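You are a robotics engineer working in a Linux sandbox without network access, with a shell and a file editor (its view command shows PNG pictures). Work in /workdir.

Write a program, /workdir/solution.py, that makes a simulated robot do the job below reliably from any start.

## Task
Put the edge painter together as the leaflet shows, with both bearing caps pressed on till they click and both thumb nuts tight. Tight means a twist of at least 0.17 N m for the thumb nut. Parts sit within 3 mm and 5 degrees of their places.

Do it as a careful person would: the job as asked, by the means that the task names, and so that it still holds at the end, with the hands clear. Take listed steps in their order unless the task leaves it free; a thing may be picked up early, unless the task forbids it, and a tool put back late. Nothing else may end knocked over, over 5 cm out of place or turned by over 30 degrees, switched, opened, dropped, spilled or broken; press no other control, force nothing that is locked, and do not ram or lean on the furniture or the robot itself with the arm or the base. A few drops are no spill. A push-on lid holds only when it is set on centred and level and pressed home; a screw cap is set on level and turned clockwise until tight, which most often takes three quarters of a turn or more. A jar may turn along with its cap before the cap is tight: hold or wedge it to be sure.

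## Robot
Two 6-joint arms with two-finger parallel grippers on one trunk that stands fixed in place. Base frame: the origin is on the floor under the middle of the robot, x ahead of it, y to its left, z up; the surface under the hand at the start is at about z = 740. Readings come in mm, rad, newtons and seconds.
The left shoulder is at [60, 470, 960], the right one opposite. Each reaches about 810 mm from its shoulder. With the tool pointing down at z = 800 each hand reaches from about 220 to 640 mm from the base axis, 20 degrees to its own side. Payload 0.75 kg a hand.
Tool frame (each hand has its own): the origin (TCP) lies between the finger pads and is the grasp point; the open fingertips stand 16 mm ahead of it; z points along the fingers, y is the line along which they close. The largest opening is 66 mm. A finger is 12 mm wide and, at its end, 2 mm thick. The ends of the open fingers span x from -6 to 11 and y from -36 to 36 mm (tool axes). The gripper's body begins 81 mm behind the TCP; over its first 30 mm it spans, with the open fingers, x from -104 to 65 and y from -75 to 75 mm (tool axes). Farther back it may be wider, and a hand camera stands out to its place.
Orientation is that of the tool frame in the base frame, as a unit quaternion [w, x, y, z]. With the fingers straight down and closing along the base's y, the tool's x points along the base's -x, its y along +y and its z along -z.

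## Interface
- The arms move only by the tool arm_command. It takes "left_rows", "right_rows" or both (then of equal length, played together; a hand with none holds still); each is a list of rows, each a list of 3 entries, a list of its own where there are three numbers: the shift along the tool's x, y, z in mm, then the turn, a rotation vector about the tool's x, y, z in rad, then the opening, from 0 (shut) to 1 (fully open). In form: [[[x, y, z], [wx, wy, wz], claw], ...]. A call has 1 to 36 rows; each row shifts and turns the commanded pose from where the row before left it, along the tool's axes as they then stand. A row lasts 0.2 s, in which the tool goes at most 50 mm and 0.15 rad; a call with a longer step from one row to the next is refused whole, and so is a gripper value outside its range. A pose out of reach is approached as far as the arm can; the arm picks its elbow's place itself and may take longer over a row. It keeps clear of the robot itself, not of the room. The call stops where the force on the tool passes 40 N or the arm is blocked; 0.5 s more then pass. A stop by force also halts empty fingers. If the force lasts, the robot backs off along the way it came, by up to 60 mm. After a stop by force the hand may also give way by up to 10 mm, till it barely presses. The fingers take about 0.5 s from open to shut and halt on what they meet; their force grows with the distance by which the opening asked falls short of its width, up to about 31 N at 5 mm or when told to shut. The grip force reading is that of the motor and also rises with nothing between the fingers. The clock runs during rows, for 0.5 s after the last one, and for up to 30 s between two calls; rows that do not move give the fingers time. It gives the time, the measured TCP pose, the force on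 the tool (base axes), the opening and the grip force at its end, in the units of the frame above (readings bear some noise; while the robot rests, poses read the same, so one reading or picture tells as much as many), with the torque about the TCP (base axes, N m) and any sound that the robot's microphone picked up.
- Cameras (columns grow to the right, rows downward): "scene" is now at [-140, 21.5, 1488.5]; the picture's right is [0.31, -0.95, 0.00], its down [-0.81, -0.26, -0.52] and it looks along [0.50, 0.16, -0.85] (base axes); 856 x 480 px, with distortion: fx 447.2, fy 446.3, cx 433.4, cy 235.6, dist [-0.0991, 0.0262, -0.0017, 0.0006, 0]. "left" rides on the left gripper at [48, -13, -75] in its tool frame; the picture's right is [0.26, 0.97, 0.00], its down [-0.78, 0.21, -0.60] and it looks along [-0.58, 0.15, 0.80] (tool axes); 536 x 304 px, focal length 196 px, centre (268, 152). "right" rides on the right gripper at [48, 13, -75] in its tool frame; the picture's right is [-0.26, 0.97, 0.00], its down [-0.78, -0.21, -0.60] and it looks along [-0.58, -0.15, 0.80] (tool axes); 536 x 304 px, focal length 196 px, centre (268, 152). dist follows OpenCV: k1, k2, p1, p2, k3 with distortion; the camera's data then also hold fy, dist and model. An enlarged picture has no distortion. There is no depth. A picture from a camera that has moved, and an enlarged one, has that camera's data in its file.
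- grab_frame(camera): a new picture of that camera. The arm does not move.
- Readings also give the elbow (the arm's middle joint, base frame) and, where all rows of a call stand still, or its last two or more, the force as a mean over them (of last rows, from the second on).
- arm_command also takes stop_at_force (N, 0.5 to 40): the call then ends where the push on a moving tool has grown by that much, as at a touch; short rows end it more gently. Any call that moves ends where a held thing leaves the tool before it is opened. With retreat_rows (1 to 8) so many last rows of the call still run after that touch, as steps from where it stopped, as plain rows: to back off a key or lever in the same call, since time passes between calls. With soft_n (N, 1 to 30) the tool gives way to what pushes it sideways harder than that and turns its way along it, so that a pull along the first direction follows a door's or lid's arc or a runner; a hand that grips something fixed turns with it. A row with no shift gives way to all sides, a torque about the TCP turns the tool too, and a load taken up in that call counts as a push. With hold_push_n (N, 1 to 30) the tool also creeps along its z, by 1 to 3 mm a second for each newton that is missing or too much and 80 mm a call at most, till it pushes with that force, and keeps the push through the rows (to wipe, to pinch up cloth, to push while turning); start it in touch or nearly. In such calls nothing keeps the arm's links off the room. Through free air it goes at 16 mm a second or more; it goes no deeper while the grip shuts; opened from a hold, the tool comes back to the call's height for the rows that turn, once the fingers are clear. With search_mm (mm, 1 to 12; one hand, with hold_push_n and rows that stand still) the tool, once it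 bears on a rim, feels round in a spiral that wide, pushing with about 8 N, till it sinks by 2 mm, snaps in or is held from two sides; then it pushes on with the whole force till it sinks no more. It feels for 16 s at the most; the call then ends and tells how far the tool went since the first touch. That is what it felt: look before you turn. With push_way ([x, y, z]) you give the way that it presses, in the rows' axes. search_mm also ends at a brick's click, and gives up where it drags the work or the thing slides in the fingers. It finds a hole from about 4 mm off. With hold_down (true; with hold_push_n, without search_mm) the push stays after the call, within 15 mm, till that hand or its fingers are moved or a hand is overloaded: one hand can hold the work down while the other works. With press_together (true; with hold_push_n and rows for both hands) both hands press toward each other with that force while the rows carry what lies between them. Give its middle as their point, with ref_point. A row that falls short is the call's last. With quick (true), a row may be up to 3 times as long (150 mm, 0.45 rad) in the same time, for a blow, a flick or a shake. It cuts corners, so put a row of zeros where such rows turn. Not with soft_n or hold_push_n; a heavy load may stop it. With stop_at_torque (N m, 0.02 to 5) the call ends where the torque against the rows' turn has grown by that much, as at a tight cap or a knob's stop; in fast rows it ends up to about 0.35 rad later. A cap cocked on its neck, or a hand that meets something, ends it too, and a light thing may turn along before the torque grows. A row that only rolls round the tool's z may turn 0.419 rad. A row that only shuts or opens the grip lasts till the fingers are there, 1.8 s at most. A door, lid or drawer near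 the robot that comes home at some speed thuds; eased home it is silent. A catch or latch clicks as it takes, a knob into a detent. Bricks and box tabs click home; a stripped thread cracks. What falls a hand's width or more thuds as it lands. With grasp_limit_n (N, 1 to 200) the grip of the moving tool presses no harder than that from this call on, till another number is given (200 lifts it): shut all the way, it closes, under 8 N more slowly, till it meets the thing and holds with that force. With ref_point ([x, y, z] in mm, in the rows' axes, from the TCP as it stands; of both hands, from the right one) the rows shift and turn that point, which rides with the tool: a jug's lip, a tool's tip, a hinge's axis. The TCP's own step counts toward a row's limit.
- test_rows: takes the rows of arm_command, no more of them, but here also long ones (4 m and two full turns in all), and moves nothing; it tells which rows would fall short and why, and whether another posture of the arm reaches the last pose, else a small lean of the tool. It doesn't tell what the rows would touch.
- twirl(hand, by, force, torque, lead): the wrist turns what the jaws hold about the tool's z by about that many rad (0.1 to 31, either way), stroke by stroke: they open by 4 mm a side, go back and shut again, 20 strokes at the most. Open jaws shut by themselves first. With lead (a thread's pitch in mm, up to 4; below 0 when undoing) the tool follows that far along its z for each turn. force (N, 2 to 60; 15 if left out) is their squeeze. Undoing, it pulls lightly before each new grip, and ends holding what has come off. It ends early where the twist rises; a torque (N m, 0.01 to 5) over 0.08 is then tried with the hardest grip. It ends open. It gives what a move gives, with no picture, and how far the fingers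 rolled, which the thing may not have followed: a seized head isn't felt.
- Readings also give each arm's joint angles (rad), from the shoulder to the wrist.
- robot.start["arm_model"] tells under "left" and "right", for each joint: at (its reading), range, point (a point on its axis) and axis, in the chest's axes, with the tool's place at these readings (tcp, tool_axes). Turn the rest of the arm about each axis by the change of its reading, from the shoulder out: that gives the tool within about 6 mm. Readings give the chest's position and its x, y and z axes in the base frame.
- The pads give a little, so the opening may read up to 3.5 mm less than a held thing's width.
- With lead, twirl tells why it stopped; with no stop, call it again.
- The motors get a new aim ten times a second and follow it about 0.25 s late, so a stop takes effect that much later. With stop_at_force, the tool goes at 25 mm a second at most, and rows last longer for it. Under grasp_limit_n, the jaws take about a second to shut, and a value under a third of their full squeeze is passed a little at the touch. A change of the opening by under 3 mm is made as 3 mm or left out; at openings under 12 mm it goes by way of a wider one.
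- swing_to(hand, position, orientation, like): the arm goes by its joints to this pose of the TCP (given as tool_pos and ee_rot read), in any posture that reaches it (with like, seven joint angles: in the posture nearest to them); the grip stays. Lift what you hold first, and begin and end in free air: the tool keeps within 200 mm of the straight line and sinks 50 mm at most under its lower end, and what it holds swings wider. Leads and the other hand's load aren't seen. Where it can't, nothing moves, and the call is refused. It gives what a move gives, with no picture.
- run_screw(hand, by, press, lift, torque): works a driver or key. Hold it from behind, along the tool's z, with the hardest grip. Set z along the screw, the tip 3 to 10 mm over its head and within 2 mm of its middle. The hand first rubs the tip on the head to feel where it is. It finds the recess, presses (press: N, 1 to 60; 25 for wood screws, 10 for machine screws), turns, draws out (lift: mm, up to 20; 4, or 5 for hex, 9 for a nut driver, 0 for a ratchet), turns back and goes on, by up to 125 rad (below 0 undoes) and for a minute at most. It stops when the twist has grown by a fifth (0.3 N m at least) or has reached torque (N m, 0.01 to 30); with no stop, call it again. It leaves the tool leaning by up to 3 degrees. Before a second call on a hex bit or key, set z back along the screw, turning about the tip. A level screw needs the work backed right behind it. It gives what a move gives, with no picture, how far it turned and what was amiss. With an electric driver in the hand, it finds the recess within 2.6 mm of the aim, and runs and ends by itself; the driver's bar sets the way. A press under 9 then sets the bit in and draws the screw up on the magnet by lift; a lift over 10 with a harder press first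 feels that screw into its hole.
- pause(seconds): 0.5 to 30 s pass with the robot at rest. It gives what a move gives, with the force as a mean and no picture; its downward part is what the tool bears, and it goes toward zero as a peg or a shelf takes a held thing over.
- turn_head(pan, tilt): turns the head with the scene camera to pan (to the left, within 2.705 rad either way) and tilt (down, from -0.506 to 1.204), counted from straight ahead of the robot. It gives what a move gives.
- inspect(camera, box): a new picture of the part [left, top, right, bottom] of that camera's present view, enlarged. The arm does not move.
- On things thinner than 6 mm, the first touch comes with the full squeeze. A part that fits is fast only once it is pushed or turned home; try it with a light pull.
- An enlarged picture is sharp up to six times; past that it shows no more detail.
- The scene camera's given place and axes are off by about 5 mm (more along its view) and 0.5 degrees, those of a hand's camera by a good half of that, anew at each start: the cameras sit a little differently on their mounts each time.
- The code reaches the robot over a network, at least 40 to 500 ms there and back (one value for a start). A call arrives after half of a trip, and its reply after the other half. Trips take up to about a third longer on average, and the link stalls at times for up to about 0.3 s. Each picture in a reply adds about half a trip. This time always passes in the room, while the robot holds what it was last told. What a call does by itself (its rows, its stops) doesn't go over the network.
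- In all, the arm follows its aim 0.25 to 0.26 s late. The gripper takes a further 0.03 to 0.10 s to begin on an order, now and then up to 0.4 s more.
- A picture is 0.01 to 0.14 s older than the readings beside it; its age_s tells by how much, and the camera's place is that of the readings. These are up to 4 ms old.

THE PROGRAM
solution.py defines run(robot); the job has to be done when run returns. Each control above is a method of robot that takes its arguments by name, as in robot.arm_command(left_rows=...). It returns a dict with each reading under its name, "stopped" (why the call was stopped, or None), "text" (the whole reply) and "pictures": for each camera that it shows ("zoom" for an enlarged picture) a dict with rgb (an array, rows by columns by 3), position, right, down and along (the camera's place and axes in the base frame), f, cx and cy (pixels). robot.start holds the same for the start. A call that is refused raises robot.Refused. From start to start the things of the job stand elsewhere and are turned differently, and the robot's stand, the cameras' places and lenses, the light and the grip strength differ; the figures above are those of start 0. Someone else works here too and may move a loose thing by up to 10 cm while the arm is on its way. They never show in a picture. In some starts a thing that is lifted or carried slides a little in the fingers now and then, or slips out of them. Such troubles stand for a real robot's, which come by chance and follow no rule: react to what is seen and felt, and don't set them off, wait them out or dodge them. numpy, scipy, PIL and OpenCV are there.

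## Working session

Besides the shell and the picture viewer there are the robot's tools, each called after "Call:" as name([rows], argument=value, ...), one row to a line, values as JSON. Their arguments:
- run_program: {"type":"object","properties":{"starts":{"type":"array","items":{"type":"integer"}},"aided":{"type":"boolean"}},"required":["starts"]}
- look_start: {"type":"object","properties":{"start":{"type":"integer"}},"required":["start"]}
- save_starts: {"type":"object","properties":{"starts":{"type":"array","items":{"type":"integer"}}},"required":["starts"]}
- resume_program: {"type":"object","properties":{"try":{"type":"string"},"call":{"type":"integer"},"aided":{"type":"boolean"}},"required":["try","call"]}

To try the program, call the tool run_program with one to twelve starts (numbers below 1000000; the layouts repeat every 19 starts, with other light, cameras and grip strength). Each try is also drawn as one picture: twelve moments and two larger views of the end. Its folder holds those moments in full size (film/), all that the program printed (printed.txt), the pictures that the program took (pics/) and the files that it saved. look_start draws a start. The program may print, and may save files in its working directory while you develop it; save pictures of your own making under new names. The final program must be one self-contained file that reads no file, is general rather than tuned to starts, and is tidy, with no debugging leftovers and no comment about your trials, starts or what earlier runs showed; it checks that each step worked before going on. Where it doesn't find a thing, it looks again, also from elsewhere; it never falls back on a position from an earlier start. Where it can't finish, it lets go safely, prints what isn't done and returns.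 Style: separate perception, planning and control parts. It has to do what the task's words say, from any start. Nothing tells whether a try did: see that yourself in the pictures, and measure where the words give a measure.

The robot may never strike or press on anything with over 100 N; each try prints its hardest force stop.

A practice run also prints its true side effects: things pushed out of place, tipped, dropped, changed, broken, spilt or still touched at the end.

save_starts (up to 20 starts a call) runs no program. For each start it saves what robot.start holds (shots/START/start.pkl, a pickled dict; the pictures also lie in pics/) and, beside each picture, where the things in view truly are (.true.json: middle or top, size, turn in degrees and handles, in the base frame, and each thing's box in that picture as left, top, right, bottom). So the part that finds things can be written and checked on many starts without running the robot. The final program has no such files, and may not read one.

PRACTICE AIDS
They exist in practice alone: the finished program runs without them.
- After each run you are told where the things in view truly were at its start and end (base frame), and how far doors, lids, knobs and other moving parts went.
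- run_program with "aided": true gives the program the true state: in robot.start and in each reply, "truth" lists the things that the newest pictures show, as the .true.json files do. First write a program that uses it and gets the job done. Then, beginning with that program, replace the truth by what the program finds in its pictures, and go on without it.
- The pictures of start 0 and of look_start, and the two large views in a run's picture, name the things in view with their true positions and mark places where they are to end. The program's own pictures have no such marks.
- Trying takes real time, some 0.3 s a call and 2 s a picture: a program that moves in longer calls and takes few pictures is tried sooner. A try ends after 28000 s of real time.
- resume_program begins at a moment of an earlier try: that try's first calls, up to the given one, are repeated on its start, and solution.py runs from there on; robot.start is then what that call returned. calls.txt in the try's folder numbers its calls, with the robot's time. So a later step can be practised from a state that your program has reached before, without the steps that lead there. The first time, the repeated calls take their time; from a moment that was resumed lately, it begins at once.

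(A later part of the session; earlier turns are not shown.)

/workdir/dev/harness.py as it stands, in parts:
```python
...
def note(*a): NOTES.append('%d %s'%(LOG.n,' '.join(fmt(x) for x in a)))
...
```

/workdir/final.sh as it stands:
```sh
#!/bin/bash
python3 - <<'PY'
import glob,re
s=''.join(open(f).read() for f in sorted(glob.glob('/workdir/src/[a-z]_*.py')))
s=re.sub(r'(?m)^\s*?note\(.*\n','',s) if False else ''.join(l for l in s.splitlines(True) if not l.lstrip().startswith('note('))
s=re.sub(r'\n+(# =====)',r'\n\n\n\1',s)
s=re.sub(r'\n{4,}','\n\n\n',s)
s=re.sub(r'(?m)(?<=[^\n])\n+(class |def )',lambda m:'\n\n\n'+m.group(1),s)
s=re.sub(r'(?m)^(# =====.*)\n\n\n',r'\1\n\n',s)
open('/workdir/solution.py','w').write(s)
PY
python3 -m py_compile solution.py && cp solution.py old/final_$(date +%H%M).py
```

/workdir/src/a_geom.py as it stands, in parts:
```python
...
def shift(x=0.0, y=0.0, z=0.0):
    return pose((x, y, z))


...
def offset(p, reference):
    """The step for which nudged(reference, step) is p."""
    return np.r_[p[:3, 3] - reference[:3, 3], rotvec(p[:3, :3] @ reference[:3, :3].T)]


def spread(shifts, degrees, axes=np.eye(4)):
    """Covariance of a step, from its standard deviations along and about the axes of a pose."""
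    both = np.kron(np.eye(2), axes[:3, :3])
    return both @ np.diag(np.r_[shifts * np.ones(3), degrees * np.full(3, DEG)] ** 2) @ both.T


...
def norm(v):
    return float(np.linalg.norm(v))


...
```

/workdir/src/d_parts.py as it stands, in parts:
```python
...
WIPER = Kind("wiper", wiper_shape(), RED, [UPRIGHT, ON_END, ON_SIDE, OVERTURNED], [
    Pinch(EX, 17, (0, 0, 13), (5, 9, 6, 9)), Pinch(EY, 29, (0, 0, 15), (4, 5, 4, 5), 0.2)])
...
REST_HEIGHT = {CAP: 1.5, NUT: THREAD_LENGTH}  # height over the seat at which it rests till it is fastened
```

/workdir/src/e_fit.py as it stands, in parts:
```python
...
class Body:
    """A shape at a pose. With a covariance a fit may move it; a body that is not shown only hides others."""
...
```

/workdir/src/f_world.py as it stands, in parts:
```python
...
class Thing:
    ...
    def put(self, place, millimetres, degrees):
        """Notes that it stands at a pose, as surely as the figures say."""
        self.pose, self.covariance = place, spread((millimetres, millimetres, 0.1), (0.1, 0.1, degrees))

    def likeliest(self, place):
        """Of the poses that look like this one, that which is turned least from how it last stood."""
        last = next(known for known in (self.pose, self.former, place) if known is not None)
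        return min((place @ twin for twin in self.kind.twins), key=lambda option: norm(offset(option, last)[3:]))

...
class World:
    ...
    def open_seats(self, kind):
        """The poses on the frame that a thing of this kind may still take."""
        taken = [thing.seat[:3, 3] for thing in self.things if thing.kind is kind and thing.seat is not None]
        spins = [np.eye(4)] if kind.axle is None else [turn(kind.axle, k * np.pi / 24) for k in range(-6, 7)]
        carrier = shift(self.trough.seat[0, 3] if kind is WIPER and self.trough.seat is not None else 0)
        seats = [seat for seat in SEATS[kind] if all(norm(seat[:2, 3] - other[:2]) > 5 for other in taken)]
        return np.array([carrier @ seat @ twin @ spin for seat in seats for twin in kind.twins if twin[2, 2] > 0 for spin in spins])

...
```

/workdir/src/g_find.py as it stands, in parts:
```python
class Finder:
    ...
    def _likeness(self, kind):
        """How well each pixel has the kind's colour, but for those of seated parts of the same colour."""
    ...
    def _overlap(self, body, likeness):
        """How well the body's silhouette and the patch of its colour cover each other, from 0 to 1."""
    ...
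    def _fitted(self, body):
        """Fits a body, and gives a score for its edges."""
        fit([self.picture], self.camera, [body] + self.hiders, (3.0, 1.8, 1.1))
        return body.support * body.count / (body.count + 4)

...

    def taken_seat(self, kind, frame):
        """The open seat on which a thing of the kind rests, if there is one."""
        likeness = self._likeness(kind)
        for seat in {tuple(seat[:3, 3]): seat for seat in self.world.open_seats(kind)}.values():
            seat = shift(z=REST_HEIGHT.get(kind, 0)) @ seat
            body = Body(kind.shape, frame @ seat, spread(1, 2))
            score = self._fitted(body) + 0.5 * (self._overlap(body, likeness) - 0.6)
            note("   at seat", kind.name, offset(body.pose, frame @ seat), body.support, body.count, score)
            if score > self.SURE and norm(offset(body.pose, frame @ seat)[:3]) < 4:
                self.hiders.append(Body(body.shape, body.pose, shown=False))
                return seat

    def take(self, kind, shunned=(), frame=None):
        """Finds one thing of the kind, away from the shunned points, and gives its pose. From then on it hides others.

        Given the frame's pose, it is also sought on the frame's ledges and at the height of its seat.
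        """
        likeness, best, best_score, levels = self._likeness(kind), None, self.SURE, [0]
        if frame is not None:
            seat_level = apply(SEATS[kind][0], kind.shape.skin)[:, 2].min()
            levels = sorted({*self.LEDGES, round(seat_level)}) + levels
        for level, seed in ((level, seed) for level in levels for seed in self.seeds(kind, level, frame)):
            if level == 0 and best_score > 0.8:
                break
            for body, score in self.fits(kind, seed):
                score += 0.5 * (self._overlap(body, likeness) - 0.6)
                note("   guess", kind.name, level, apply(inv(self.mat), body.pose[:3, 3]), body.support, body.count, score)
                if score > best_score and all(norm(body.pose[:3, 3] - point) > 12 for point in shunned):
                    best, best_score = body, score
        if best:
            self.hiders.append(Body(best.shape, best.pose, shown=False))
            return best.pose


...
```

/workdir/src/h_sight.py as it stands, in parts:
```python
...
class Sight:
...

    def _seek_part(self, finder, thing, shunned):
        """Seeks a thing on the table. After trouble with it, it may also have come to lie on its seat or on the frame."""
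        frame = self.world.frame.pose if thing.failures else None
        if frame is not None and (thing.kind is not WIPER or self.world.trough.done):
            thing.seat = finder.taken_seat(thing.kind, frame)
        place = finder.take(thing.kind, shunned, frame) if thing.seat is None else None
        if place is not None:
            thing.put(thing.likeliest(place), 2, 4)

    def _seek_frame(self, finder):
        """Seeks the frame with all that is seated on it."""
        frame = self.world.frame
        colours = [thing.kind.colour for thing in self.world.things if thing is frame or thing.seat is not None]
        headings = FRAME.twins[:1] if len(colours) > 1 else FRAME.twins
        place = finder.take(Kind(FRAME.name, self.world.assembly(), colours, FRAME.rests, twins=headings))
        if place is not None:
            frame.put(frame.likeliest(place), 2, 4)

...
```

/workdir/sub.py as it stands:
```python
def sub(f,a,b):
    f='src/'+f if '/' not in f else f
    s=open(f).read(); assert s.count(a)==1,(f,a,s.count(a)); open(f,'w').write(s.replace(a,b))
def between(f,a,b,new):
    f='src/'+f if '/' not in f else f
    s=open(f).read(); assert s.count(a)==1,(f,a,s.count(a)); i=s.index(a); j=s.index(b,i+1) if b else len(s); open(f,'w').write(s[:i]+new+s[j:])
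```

```bash
cd /workdir; cat o.sh; grep -n "def load_state\|def truth_world\|def describe" dev/*.py; head -30 dev/off.py; ls runs/052_start161 | head -30
```

```text
#!/bin/bash
# offline with harness: o.sh dev/tX.py ; load_state(tag,n) gives the job
cat src/[a-z]_*.py dev/truth.py dev/harness.py dev/off.py "$@" > /tmp/run_$$.py; python3 /tmp/run_$$.py $ARGS
dev/harness.py:44:    def describe(m):
dev/off.py:4:def load_state(tag,n=None):
dev/off.py:8:def describe(m):
dev/t14.py:4:def describe(m):
dev/truth.py:9:def truth_world(i,world=None):
import glob
class _L: n=0;truth=None
LOG=_L()
def load_state(tag,n=None):
    d=sorted(glob.glob('runs/'+tag+'*'),key=len)[0]
    if n is None: n=max(int(f.split('_')[-1][:-4]) for f in glob.glob(d+'/state_*'))
    return _U(open(f'{d}/state_{n}.pkl','rb')).load()
def describe(m):
    th=m.thing;t=m.taking(th.pose);g=m.goal@m.grip;q=m.arm.calibration.joints(t);q2=m.arm.calibration.joints(g)
    return '%s%d %d>%d q%.2f>%.2f%s'%(m.arm.hand[0],m.width,np.degrees(np.arccos(min(1,-t[2,2]))),np.degrees(np.arccos(min(1,-g[2,2]))),q[2],q2[2],('!' if m.seat is not None else '')+(' skew%d'%(m.skew/DEG) if m.skew else ''))
L015.jpg
L024.jpg
L027.jpg
L031.jpg
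L042.jpg
L051.jpg
L054.jpg
L058.jpg
L063.jpg
L066.jpg
L071.jpg
L077.jpg
L085.jpg
L088.jpg
L091.jpg
L1002.jpg
L1007.jpg
L101.jpg
L1015.jpg
L1020.jpg
L1023.jpg
L1030.jpg
L1036.jpg
L1039.jpg
L1050.jpg
L1057.jpg
L1060.jpg
L1065.jpg
L1069.jpg
L1072.jpg
```

```bash
cd /workdir; cp src/j_plan.py /tmp/j_new.py; cp old/src_053pre/j_plan.py src/j_plan.py; time ./o.sh dev/t80.py; cp /tmp/j_new.py src/j_plan.py; time ./o.sh dev/t80.py
```

```text
moves 239 stages 95 [260. 290. 305. 340. 425.] ahead [112. 121. 121. 121. 122. 138. 142. 153. 159. 160. 162. 181.] strain 0.25 [0.86 3.04]
moves 237 stages 93 [300. 360. 380. 420. 480.] ahead [138. 153. 159. 160. 184. 185. 193. 195. 199. 216. 232. 233.] strain 0.31 [1.22 3.37]
real	1m39.423s
user	1m25.560s
sys	0m12.711s

real	1m48.028s
user	1m32.651s
sys	0m14.464s
```

```bash
cd /workdir; cat dev/pics.py; cat dev/harness.py; sed -n 1,229p src/e_fit.py | sed -n '/^def wide_fit/,$p'; ls runs/052_start161/state_* | tr '\n' ' '
```

```text
import glob
def load_run(tag):
    d=sorted(glob.glob('runs/'+tag+'*'),key=len)[0];log=pickle.load(open(d+'/log.pkl','rb'))
    files=sorted((f for f in glob.glob(d+'/pics/*.png') if not os.path.basename(f).startswith('000_')),key=lambda f:int(os.path.basename(f).split('_')[0]))
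    shots=[(n,r) for n,name,k,r in log if name in('grab_frame','inspect')]
    assert len(files)==len(shots),(len(files),len(shots))
    table={n:(f,list(r['pictures'].values())[0],r.get('truth')) for (n,r),f in zip(shots,files)}
    def picture(n):
        f,data,_=table[n];return Picture(dict(data,rgb=cv2.imread(f)[...,::-1]))
    def pictures(n):
        a,b=picture(n-1),picture(n);b.drift=inv(a.camera)@b.camera;return [a,b]
    return {l['n']:l for l in pickle.load(open(d+'/looks.pkl','rb'))},pictures,table
def note(*a): pass
class Log:
    def __init__(s,robot): s.r=robot; s.log=[]; s.start=robot.start; s.n=0; s.Refused=robot.Refused; s.clock=0; s.truth=robot.start.get('truth')
    def __getattr__(s,n):
        def f(**k):
            try: r=getattr(s.r,n)(**k)
            except s.Refused as e: s.n+=1;note('REFUSED',n,e);raise
            s.n+=1; s.clock=r.get('clock',s.clock)
            if r.get('truth'): s.truth=r['truth']
            extra={a:b for a,b in r.items() if a not in s.start and not a.endswith('mean force') and a not in ('stopped','text','pictures','taken','stops so far') and 'allow a turn' not in a and 'times;' not in a and not a.startswith('stopped in')}
            if extra or r.get('stopped'): note('EXTRA',n,r.get('stopped'),extra)
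            s.log.append((s.n,n,k,{a:(b if a!='pictures' else {c:{x:y for x,y in p.items() if x!='rgb'} for c,p in b.items()}) for a,b in r.items()}))
            return r
        return f
LOG=None;LOOKS=[];NOTES=[]
def fmt(a):
    if isinstance(a,np.ndarray) and a.shape==(6,): return '[%s | %s]'%(' '.join('%.1f'%x for x in a[:3]),' '.join('%.1f'%x for x in a[3:]/DEG))
    if isinstance(a,(float,np.floating)): return '%.2f'%a
    return str(a).replace('\n',' ; ')
def note(*a): NOTES.append('%d %s'%(LOG.n,' '.join(fmt(x) for x in a)))
def draw(pic,cam,bodies):
    im=np.ascontiguousarray(np.clip(255*(pic.rgb[...,::-1].clip(0)/255)**0.7,0,255).astype('u1'))
    t=Traces(pic,cam,bodies,4)
    if len(t.body):
        gap,tr=t.match(np.zeros(len(t.body)),0.9)
        for p,w in zip(t.pixels,tr):
            cv2.circle(im,tuple(int(v) for v in np.round(p*16)),12,(0,255,0) if w>0.4 else (0,0,255),-1,cv2.LINE_AA,4)
    return im
def hook():
    look,measure,transfer,drag=Sight.look,Sight._measure,Skills.transfer,Skills.drag
    def look2(s,arm,*a,**k):
        before=arm.calibration.state.copy();t0=time.time()
        rec=dict(hand=arm.hand,mount=arm.mount,gap=arm.gap,hold=arm.hold if arm.load else None,held=s.world.things.index(arm.load) if arm.load else None,things=[(t.kind.name,t.pose,t.covariance,t.seat,t.held) for t in s.world.things],mat=s.world.mat)
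        try: look(s,arm,*a,**k)
        finally:
            cam=s.camera;bodies=[Body(MAT,s.world.mat)]+list(s.bodies.values())
            note('look',arm.hand,offset(arm.tool(),arm.calibration.tool(arm.q,before)),'sup %.2f n %d'%(cam.support,cam.count),' '.join('%s%d'%(t.kind.name.split()[-1][:2],100*b.support) for t,b in s.bodies.items() if b.count>=20),'%.1fs'%(time.time()-t0))
            cv2.imwrite('L%03d.jpg'%LOG.n,np.hstack([draw(p,cam,bodies) for p in s.pictures]))
            LOOKS.append(dict(rec,n=LOG.n,q=arm.q.copy(),cam=cam.pose,cov=cam.covariance))
    def measure2(s,thing,body,camera,*wide):
        b=measure(s,thing,body,camera,*wide)
        rest=[Body(x.shape,x.pose) for t,x in s.bodies.items() if t is not thing]
        cv2.imwrite('L%03d.jpg'%LOG.n,np.hstack([draw(p,camera,[Body(MAT,s.world.mat),b]+rest) for p in s.pictures]))
        return b
    def describe(m):
        th=m.thing;t=m.taking(th.pose);g=m.goal@m.grip
        note('MOVE',th.kind.name,m.arm.hand,'w%d lean %d>%d skew %d'%(m.width,np.degrees(np.arccos(min(1,-t[2,2]))),np.degrees(np.arccos(min(1,-g[2,2]))),m.skew/DEG),th.pose[:2,3].round(),'->',m.goal[:2,3].round(),'seat' if m.seat is not None else '')
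    def transfer2(s,m): describe(m);transfer(s,m)
    def drag2(s,m): describe(m);drag(s,m)
    Sight.look,Sight._measure,Skills.transfer,Skills.drag=look2,measure2,transfer2,drag2
main=run
def run(robot):
    global LOG
    LOG=Log(robot);hook();t0=time.time()
    try: main(LOG)
    except Exception:
        import traceback;note(traceback.format_exc());print(traceback.format_exc()[-700:])
    finally:
        print('calls',LOG.n,'clock %.0f real %.0f'%(LOG.clock,time.time()-t0))
        open('notes.txt','w').write('\n'.join(NOTES)+'\n')
        pickle.dump(LOG.log,open('log.pkl','wb'));pickle.dump(LOOKS,open('looks.pkl','wb'))
import io,base64
def _kinds(): return {k:v for k,v in globals().items() if isinstance(v,Kind)}
class _P(pickle.Pickler):
    def persistent_id(s,o):
        if isinstance(o,Log): return 'robot'
        if isinstance(o,(Picture,itertools.cycle)): return 'none'
        if isinstance(o,Kind): return next((k for k,v in _kinds().items() if v is o),None)
        if isinstance(o,type) and o.__name__ in globals() and globals()[o.__name__] is o: return o.__name__
class _U(pickle.Unpickler):
    def persistent_load(s,i): return LOG if i=='robot' else None if i=='none' else globals()[i]
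def save_state(job):
    sight=job.sight;keep=sight.pictures,sight.camera,sight.bodies;sight.pictures=sight.camera=sight.bodies=None
    try:
        with open('state_%d.pkl'%LOG.n,'wb') as f: _P(f).dump(job)
    except Exception as e: note('no state',e)
    sight.pictures,sight.camera,sight.bodies=keep
STATE=None;JOB=None
def hook_job():
    install,init,screw,insert=Job._install,Job.__init__,Skills.screw,Skills._insert
    def install2(s,thing):
        if thing.done: return
        save_state(s);note('STATE',thing.kind.name);install(s,thing)
    def init2(s,robot):
        global JOB
        JOB=s
        if STATE is None: return init(s,robot)
        s.__dict__.update(_U(io.BytesIO(base64.b64decode(STATE[1]))).load().__dict__);s.head_poses=itertools.cycle(s.HEAD_POSES);s.world.sounds='';s.world.leaflet_line=170;LOG.n=STATE[0]
    def screw2(s,nut): save_state(JOB);note('STATE screw');r=screw(s,nut);LOG.grab_frame(camera=[a for a in s.arms if not a.parked][0].hand);note('  final yaw',nut_yaws());return r
    def insert2(s,m): save_state(JOB);note('STATE insert');insert(s,m)
    Job._install,Job.__init__,Skills.screw,Skills._insert=install2,init2,screw2,insert2
    prepare=Job._prepare
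    Job._prepare=lambda s,f: None if STATE else prepare(s,f)
hook_job()
def nut_yaws():
    t=LOG.truth or []
    f=[x for x in t if 'painter frame' in x['name']]
    return f and (f[0]['centre'][:2],f[0]['yaw'],[(n['yaw']-f[0]['yaw'])%360 for n in t if 'thumb' in n['name'] and n['centre'][2]>760])
def hook_nut():
    grip,shut=Skills._grip_nut,Arm.shut_on
    def grip2(s,*a):
        grip(s,*a);note('  yaw',nut_yaws())
    def shut2(s,w):
        r=shut(s,w);note('  shut',s.gap,LOG.log[-1][3].get(s.hand+'_finger_force'));return r
    Skills._grip_nut,Arm.shut_on=grip2,shut2
hook_nut()
def wide_fit(pictures, camera, bodies, mover, tries=3000):
    """A fit in which the mover, the camera or a body, may be far off. The first picture is searched for it."""
    random = np.random.default_rng(0)
    trace = Traces(pictures[0], camera, bodies, 0)
    own = np.flatnonzero([mover is camera or bodies[k] is mover for k in trace.body])
    if len(own) < 8:
        return fit(pictures, camera, bodies)
    own = own[::1 + len(own) // 400]
    places = np.array([body.pose if mover is camera else np.eye(4) for body in bodies])[trace.body[own]]
    points = np.einsum("nij,nj->ni", places[:, :3, :3], trace.points[own]) + places[:, :3, 3]
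    along = np.einsum("nij,nj->ni", places[:, :3, :3], trace.direction[own])
    best = mover.pose[None]
    for scale, count, reach, keep in ((1.2, tries, 6, 24), (0.3, tries // 24, 4, 12), (0.12, tries // 24, 2, 4)):
        guesses = scattered(best, scale ** 2 * mover.covariance, count, random)
        views = np.linalg.inv(guesses) if mover is camera else inv(camera.pose) @ guesses
        scores = pictures[0].agreement(views, points, along, trace.weight[own], reach)
        if len(best) > 1:
            champions = scores.reshape(-1, count).argmax(1) + count * np.arange(len(best))
            guesses, scores = guesses[champions], scores[champions]
        best = guesses[np.argsort(-scores)[:keep]]
    starts, results, blurs = [body.pose for body in bodies], [], (3.0, 1.8, 1.1) if mover is camera else (1.8, 1.1)
    for guess in [mover.pose, *best]:
        for body, start in zip(bodies, starts):
            body.pose = start
        mover.pose = guess
        fit(pictures[:1], camera, bodies, blurs)
        miss = offset(mover.pose, mover.prior)
        results.append((mover.support - 0.002 * miss @ mover.information @ miss, [b.pose for b in [camera] + bodies]))
    for body, place in zip([camera] + bodies, max(results, key=lambda result: result[0])[1]):
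        body.pose = place
    fit(pictures, camera, bodies, blurs)

runs/052_start161/state_101.pkl runs/052_start161/state_1032.pkl runs/052_start161/state_1050.pkl runs/052_start161/state_1066.pkl runs/052_start161/state_1083.pkl runs/052_start161/state_1204.pkl runs/052_start161/state_1221.pkl runs/052_start161/state_1241.pkl runs/052_start161/state_157.pkl runs/052_start161/state_200.pkl runs/052_start161/state_219.pkl runs/052_start161/state_267.pkl runs/052_start161/state_288.pkl runs/052_start161/state_307.pkl runs/052_start161/state_312.pkl runs/052_start161/state_345.pkl runs/052_start161/state_405.pkl runs/052_start161/state_437.pkl runs/052_start161/state_499.pkl runs/052_start161/state_556.pkl runs/052_start161/state_572.pkl runs/052_start161/state_633.pkl runs/052_start161/state_695.pkl runs/052_start161/state_741.pkl runs/052_start161/state_762.pkl runs/052_start161/state_780.pkl runs/052_start161/state_795.pkl runs/052_start161/state_869.pkl runs/052_start161/state_906.pkl runs/052_start161/state_953.pkl runs/052_start161/state_986.pkl 
```

```bash
cd /workdir; grep -n -E "TROUBLE|seated roller|MOVE roller" runs/052_start161/notes.txt | cut -c1-150 | sed -n 1,40p; cat mj.py; python3 mj.py 052_start161 322 355 372
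```

```text
178:153 TROUBLE the trough slipped out of the fingers
270:292 MOVE roller left w24 lean 7>0 skew 0 [559. 161.] -> [412.  99.] seat
281:309 TROUBLE the roller slipped out of the fingers
321:337 MOVE roller left w24 lean 0>0 skew 0 [387. 173.] -> [412.  99.] seat
324:342 TROUBLE the roller is not where it was
417:402 TROUBLE the roller is nowhere to be seen
461:429 MOVE roller left w24 lean 0>0 skew 0 [398. 176.] -> [412. 100.] seat
464:434 TROUBLE the roller is not where it was
554:496 TROUBLE the roller is nowhere to be seen
631:550 MOVE roller left w24 lean 7>0 skew 0 [403. 108.] -> [412.  99.] seat
634:553 TROUBLE the roller is not where it was
652:566 MOVE roller left w24 lean 14>0 skew 0 [421. 116.] -> [412.  99.] seat
655:569 TROUBLE the roller is not where it was
752:630 TROUBLE the roller is nowhere to be seen
841:692 TROUBLE the roller is nowhere to be seen
898:732 seated roller [9.9 -0.4 6.9 | 9.8 10.2 28.0] 0.80 292
902:735 seated roller [9.4 -0.7 6.0 | 15.1 -15.2 23.9] 0.81 350
906:738 seated roller [9.3 -1.1 5.4 | 10.1 5.9 27.3] 0.76 326
907:738 TROUBLE the roller does not sit in its place
911:748 MOVE roller left w24 lean 21>14 skew 0 [421. 103.] -> [412.  99.] seat
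932:780 seated roller [-0.3 0.1 1.5 | 0.8 0.5 0.0] 0.77 280
940:792 TROUBLE the bearing cap is not where it was
import sys,glob,cv2,numpy as np
d=sys.argv[1]
if not d.startswith('runs'): d=sorted(glob.glob('runs/'+d+'*'),key=len)[0]
ims=[]
for a in sys.argv[2:]:
    z=a.endswith('z');f=a.endswith('f');n=int(a.rstrip('zfp'))
    if a.endswith('p'): im=cv2.imread(glob.glob(f'{d}/pics/{n:03d}_*.png')[0]);im=(255*(im/255.)**0.7).astype('u1')
    else: im=cv2.imread(f'{d}/L{n:03d}.jpg')
    parts=[im[:,536:]] if z else [im[:,:536]] if f else [im] if a.endswith('p') else [im[:,:536],im[:,536:]]
    for p in parts:
        p=np.ascontiguousarray(p);cv2.putText(p,a,(4,14),0,0.5,(0,255,255),1);ims.append(p)
cols=2 if len(ims)<=4 else 3
h=max(i.shape[0] for i in ims);w=max(i.shape[1] for i in ims);M=np.zeros((-(-len(ims)//cols)*h,cols*w,3),'u1')
for k,i in enumerate(ims): M[k//cols*h:k//cols*h+i.shape[0],k%cols*w:k%cols*w+i.shape[1]]=i
cv2.imwrite('v/a.png',M)
```

View /workdir/v/a.png

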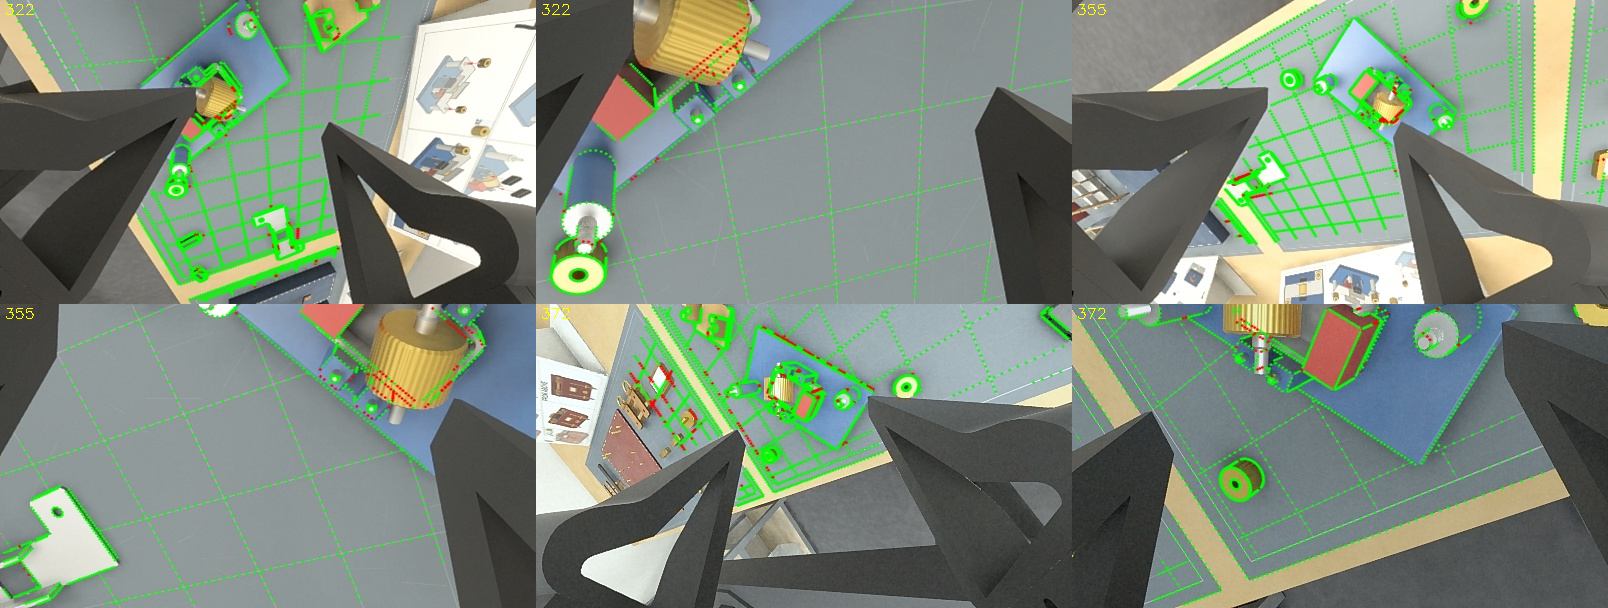

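```bash
cd /workdir; python3 - <<'E'
import glob,re,collections
for d in sorted(glob.glob('runs/0[45]*_start*')):
    try: t=open(d+'/notes.txt').read()
    except: continue
    c=collections.defaultdict(list)
    for m in re.finditer(r'(?m)^(\d+)\s+at seat (.*?) \[.*\] (\S+) (\d+) (\S+)$',t):
        if int(m.group(4))>20: c[m.group(2)].append((float(m.group(5)),float(m.group(3))))
    for k,v in c.items(): print(d[5:],k,len(v),sorted(v)[::-1][:4])
E
```

```text
045_start129 trough 1 [(0.12, 0.42)]
045_start129 wiper 1 [(0.96, 0.85)]
045_start129 roller 1 [(0.77, 0.77)]
045_start129 bearing cap 1 [(0.85, 0.82)]
045_start129 deck 1 [(0.89, 0.82)]
045_start129 thumb nut 2 [(0.94, 0.85), (0.06, 0.37)]
045_start130 wiper 1 [(0.94, 0.84)]
045_start130 roller 1 [(0.73, 0.76)]
045_start130 bearing cap 1 [(0.84, 0.76)]
045_start130 deck 1 [(0.86, 0.81)]
045_start130 thumb nut 1 [(0.92, 0.83)]
045_start131 wiper 1 [(0.92, 0.83)]
045_start131 roller 1 [(0.73, 0.77)]
045_start131 bearing cap 1 [(0.88, 0.83)]
045_start131 deck 1 [(0.87, 0.81)]
045_start131 thumb nut 2 [(0.8, 0.85), (0.04, 0.35)]
045_start132 wiper 2 [(0.94, 0.83), (0.08, 0.39)]
045_start132 roller 1 [(0.78, 0.8)]
045_start132 bearing cap 1 [(0.79, 0.75)]
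045_start132 deck 1 [(0.86, 0.82)]
045_start132 thumb nut 1 [(0.93, 0.85)]
046_start133 trough 1 [(0.2, 0.51)]
046_start137 deck 1 [(0.16, 0.46)]
046_start137 thumb nut 2 [(0.14, 0.45), (0.08, 0.39)]
046_start144 trough 4 [(0.23, 0.52), (0.1, 0.41), (0.1, 0.41), (0.09, 0.4)]
050_start150 trough 1 [(0.09, 0.4)]
052_start153 bearing cap 2 [(0.38, 0.68), (0.3, 0.61)]
052_start155 bearing cap 2 [(0.17, 0.48), (0.17, 0.48)]
052_start157 bearing cap 58 [(0.48, 0.83), (0.46, 0.77), (0.45, 0.74), (0.44, 0.79)]
052_start159 bearing cap 3 [(0.25, 0.55), (0.22, 0.51), (0.21, 0.5)]
052_start160 wiper 2 [(0.17, 0.48), (0.11, 0.42)]
052_start161 roller 75 [(0.65, 0.63), (0.54, 0.75), (0.54, 0.64), (0.53, 0.71)]
052_start161 bearing cap 2 [(0.34, 0.65), (0.29, 0.6)]
```

```bash
cd /workdir; python3 - <<'E'
from sub import *
between('src/g_find.py','    def taken_seat(self','    def take(self','''    def taken_seat(self, kind, frame, askew=False):
        """The open seat on which a thing of the kind rests, if there is one. If it may lie askew, its colour there is enough."""
        likeness = self._likeness(kind)
        for seat in {tuple(seat[:3, 3]): seat for seat in self.world.open_seats(kind)}.values():
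            seat = shift(z=REST_HEIGHT.get(kind, 0)) @ seat
            body = Body(kind.shape, frame @ seat, spread(1, 2))
            edges, colour = self._fitted(body), self._overlap(body, likeness)
            note("   at seat", kind.name, offset(body.pose, frame @ seat), edges, colour, askew)
            if (edges + 0.5 * (colour - 0.6) > self.SURE or askew and colour > 0.25) and norm(offset(body.pose, frame @ seat)[:3]) < 4:
                self.hiders.append(Body(body.shape, body.pose, shown=False))
                return seat

''')
between('src/h_sight.py','    def _seek_part(self','    def _seek_frame(self','''    def _seek_part(self, finder, thing, shunned):
        """Seeks a thing on the table. After trouble with it, it may also have come to lie on its seat or on the frame."""
        frame = self.world.frame.pose if thing.failures else None
        seatable = frame is not None and (thing.kind is not WIPER or self.world.trough.done)
        if seatable:
            thing.seat = finder.taken_seat(thing.kind, frame)
        place = finder.take(thing.kind, shunned, frame) if thing.seat is None else None
        if place is not None:
            thing.put(thing.likeliest(place), 2, 4)
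        elif seatable and thing.seat is None and thing.failures % 3 == 1:
            thing.seat = finder.taken_seat(thing.kind, frame, askew=True)

''')
E
sed -n '/def taken_seat/,/def take(/p' src/g_find.py | tail -5; cat rs.sh; cat dev/x34.py; ./rs.sh 052_start161 312 dev/x34.py; cat runs/052_start161/calls.txt | sed -n 308,316p | cut -c1-150
```

```text
            if (edges + 0.5 * (colour - 0.6) > self.SURE or askew and colour > 0.25) and norm(offset(body.pose, frame @ seat)[:3]) < 4:
                self.hiders.append(Body(body.shape, body.pose, shown=False))
                return seat

    def take(self, kind, shunned=(), frame=None):
#!/bin/bash
# rs.sh RUN CALL [extra files]: build a solution that resumes from a saved state
d=runs/$1; n=$2; shift; shift
echo "STATE=($n,'$(base64 -w0 $d/state_$n.pkl)')" > /tmp/state.py; ./mk.sh /tmp/state.py "$@"
def main(robot):
    job=Job(robot)
    for a in job.skills.arms: a.jump(a.q)
    try: job.assemble()
    except Trouble as t: print('Giving up',t)
    job.leave();print([t.kind.name for t in job.unfinished()])
308 488.8 s arm_command
309 489.8 s swing_to
310 490.8 s arm_command
311 492.1 s arm_command
312 493.7 s arm_command
313 499.8 s arm_command
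314 500.8 s swing_to
315 501.0 s grab_frame
316 501.4 s inspect
```

Call:
resume_program(try="052_start161", call=312, aided=true)

```text
start 161: the program ran to its end; ended at 1648 s after 770 calls; force stops 0; side effects: none; picture: runs/054_start161/film.png
truly, at the start (base frame, mm): edge painter frame middle [530.0, 20.0, 772.0], turned -90.0 degrees; paint trough middle [611.0, 77.0, 751.0], turned -88.0 degrees; paint roller middle [560.0, 167.0, 764.0], turned -61.0 degrees; paint wiper middle [630.0, -89.0, 751.0], turned 17.0 degrees; guide deck middle [490.0, -169.0, 748.0], turned 96.0 degrees; bearing cap middle [343.0, -108.0, 745.0], turned 18.0 degrees; bearing cap middle [335.0, -200.0, 745.0], turned 106.0 degrees; thumb nut middle [354.0, -1.0, 747.0], turned 53.0 degrees; thumb nut middle [427.0, 73.0, 747.0], turned -30.0 degrees; case lid middle [490.0, -400.0, 767.0], turned 0.0 degrees; roller cradle middle [560.0, 167.0, 754.0], turned -61.0 degrees; knurled handle nut middle [365.0, 360.0, 748.0], turned -90.0 degrees; knurled handle nut middle [420.0, 360.0, 748.0], turned -90.0 degrees; oval turn lock middle [495.0, 345.0, 749.0], turned -90.0 degrees; rivet cap middle [365.0, 421.0, 745.0], turned -90.0 degrees; rivet cap middle [420.0, 421.0, 745.0], turned -90.0 degrees
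truly, at the end (base frame, mm): edge painter frame middle [402.0, 110.0, 772.0], turned -157.0 degrees; paint trough middle [403.0, 110.0, 763.0], turned -157.0 degrees; paint roller middle [402.0, 110.0, 779.0], turned -157.0 degrees; guide deck middle [402.0, 110.0, 798.0], turned -157.0 degrees; bearing cap middle [411.0, 89.0, 792.0], turned -157.0 degrees; bearing cap middle [393.0, 132.0, 792.0], turned -157.0 degrees; thumb nut middle [356.0, 60.0, 800.0], turned 15.0 degrees; thumb nut middle [448.0, 160.0, 800.0], turned -58.0 degrees; rivet cap middle [365.0, 473.0, 745.0], turned -90.0 degrees; rivet cap middle [365.0, 525.0, 745.0], turned -90.0 degrees; rivet cap middle [365.0, 421.0, 745.0], turned -90.0 degrees; rivet cap middle [420.0, 473.0, 745.0], turned -90.0 degrees; rivet cap middle [420.0, 525.0, 745.0], turned -90.0 degrees; rivet cap middle [420.0, 421.0, 745.0], turned -90.0 degrees; knurled handle nut middle [365.0, 360.0, 748.0], turned -90.0 degrees; knurled handle nut middle [420.0, 360.0, 748.0], turned -90.0 degrees
Trouble: the roller does not sit in its place
Trouble: the bearing cap is not where it was
Trouble: the bearing cap slipped out of the fingers
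[]
calls 1082 clock 1648 real 630
```

```bash
cd /workdir; cp -r src old/src_055; ./final.sh; python3 lint.py; wc -l solution.py; head -30 solution.py; grep -n "note(\|truth\|open(\|pickle" solution.py | head; awk '{ if (length($0)>140) print FILENAME": "FNR": "length($0) }' solution.py
```

```text
never read: {'run': [2297]}
undefined: set()
lines 2305 longest 139 over 140: 0
[(2264, 'print("Trouble:", trouble)'), (2302, 'print("Giving up:", trouble)'), (2305, 'print("Not done: " + ", ".join(missing) if missing else "The edge painter is put together.")')]
2305 solution.py
"""Assembles the edge painter with two soft arms that are guided by their hand cameras.

Lengths are in mm and angles in rad; a pose is a 4 x 4 matrix. The file has five parts: geometry,
models of the things, perception, planning and control; the job itself comes last.
"""
import contextlib
import itertools

import cv2
import numpy as np
from scipy.spatial import ConvexHull
from scipy.spatial.transform import Rotation


# ======================================================================== geometry

DEG = np.pi / 180
EX, EY, EZ = np.eye(3)


def rot(vector):
    """Rotation matrix of a rotation vector."""
    return cv2.Rodrigues(np.asarray(vector, float))[0]


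def rotvec(matrix):
    return Rotation.from_matrix(matrix[:3, :3]).as_rotvec()


def pose(position=(0, 0, 0), rotation=None):
1627:        self._note(robot.start)
1631:    def _note(self, reply):
1675:        self._note(reply)
1685:                self._note(reply)
```

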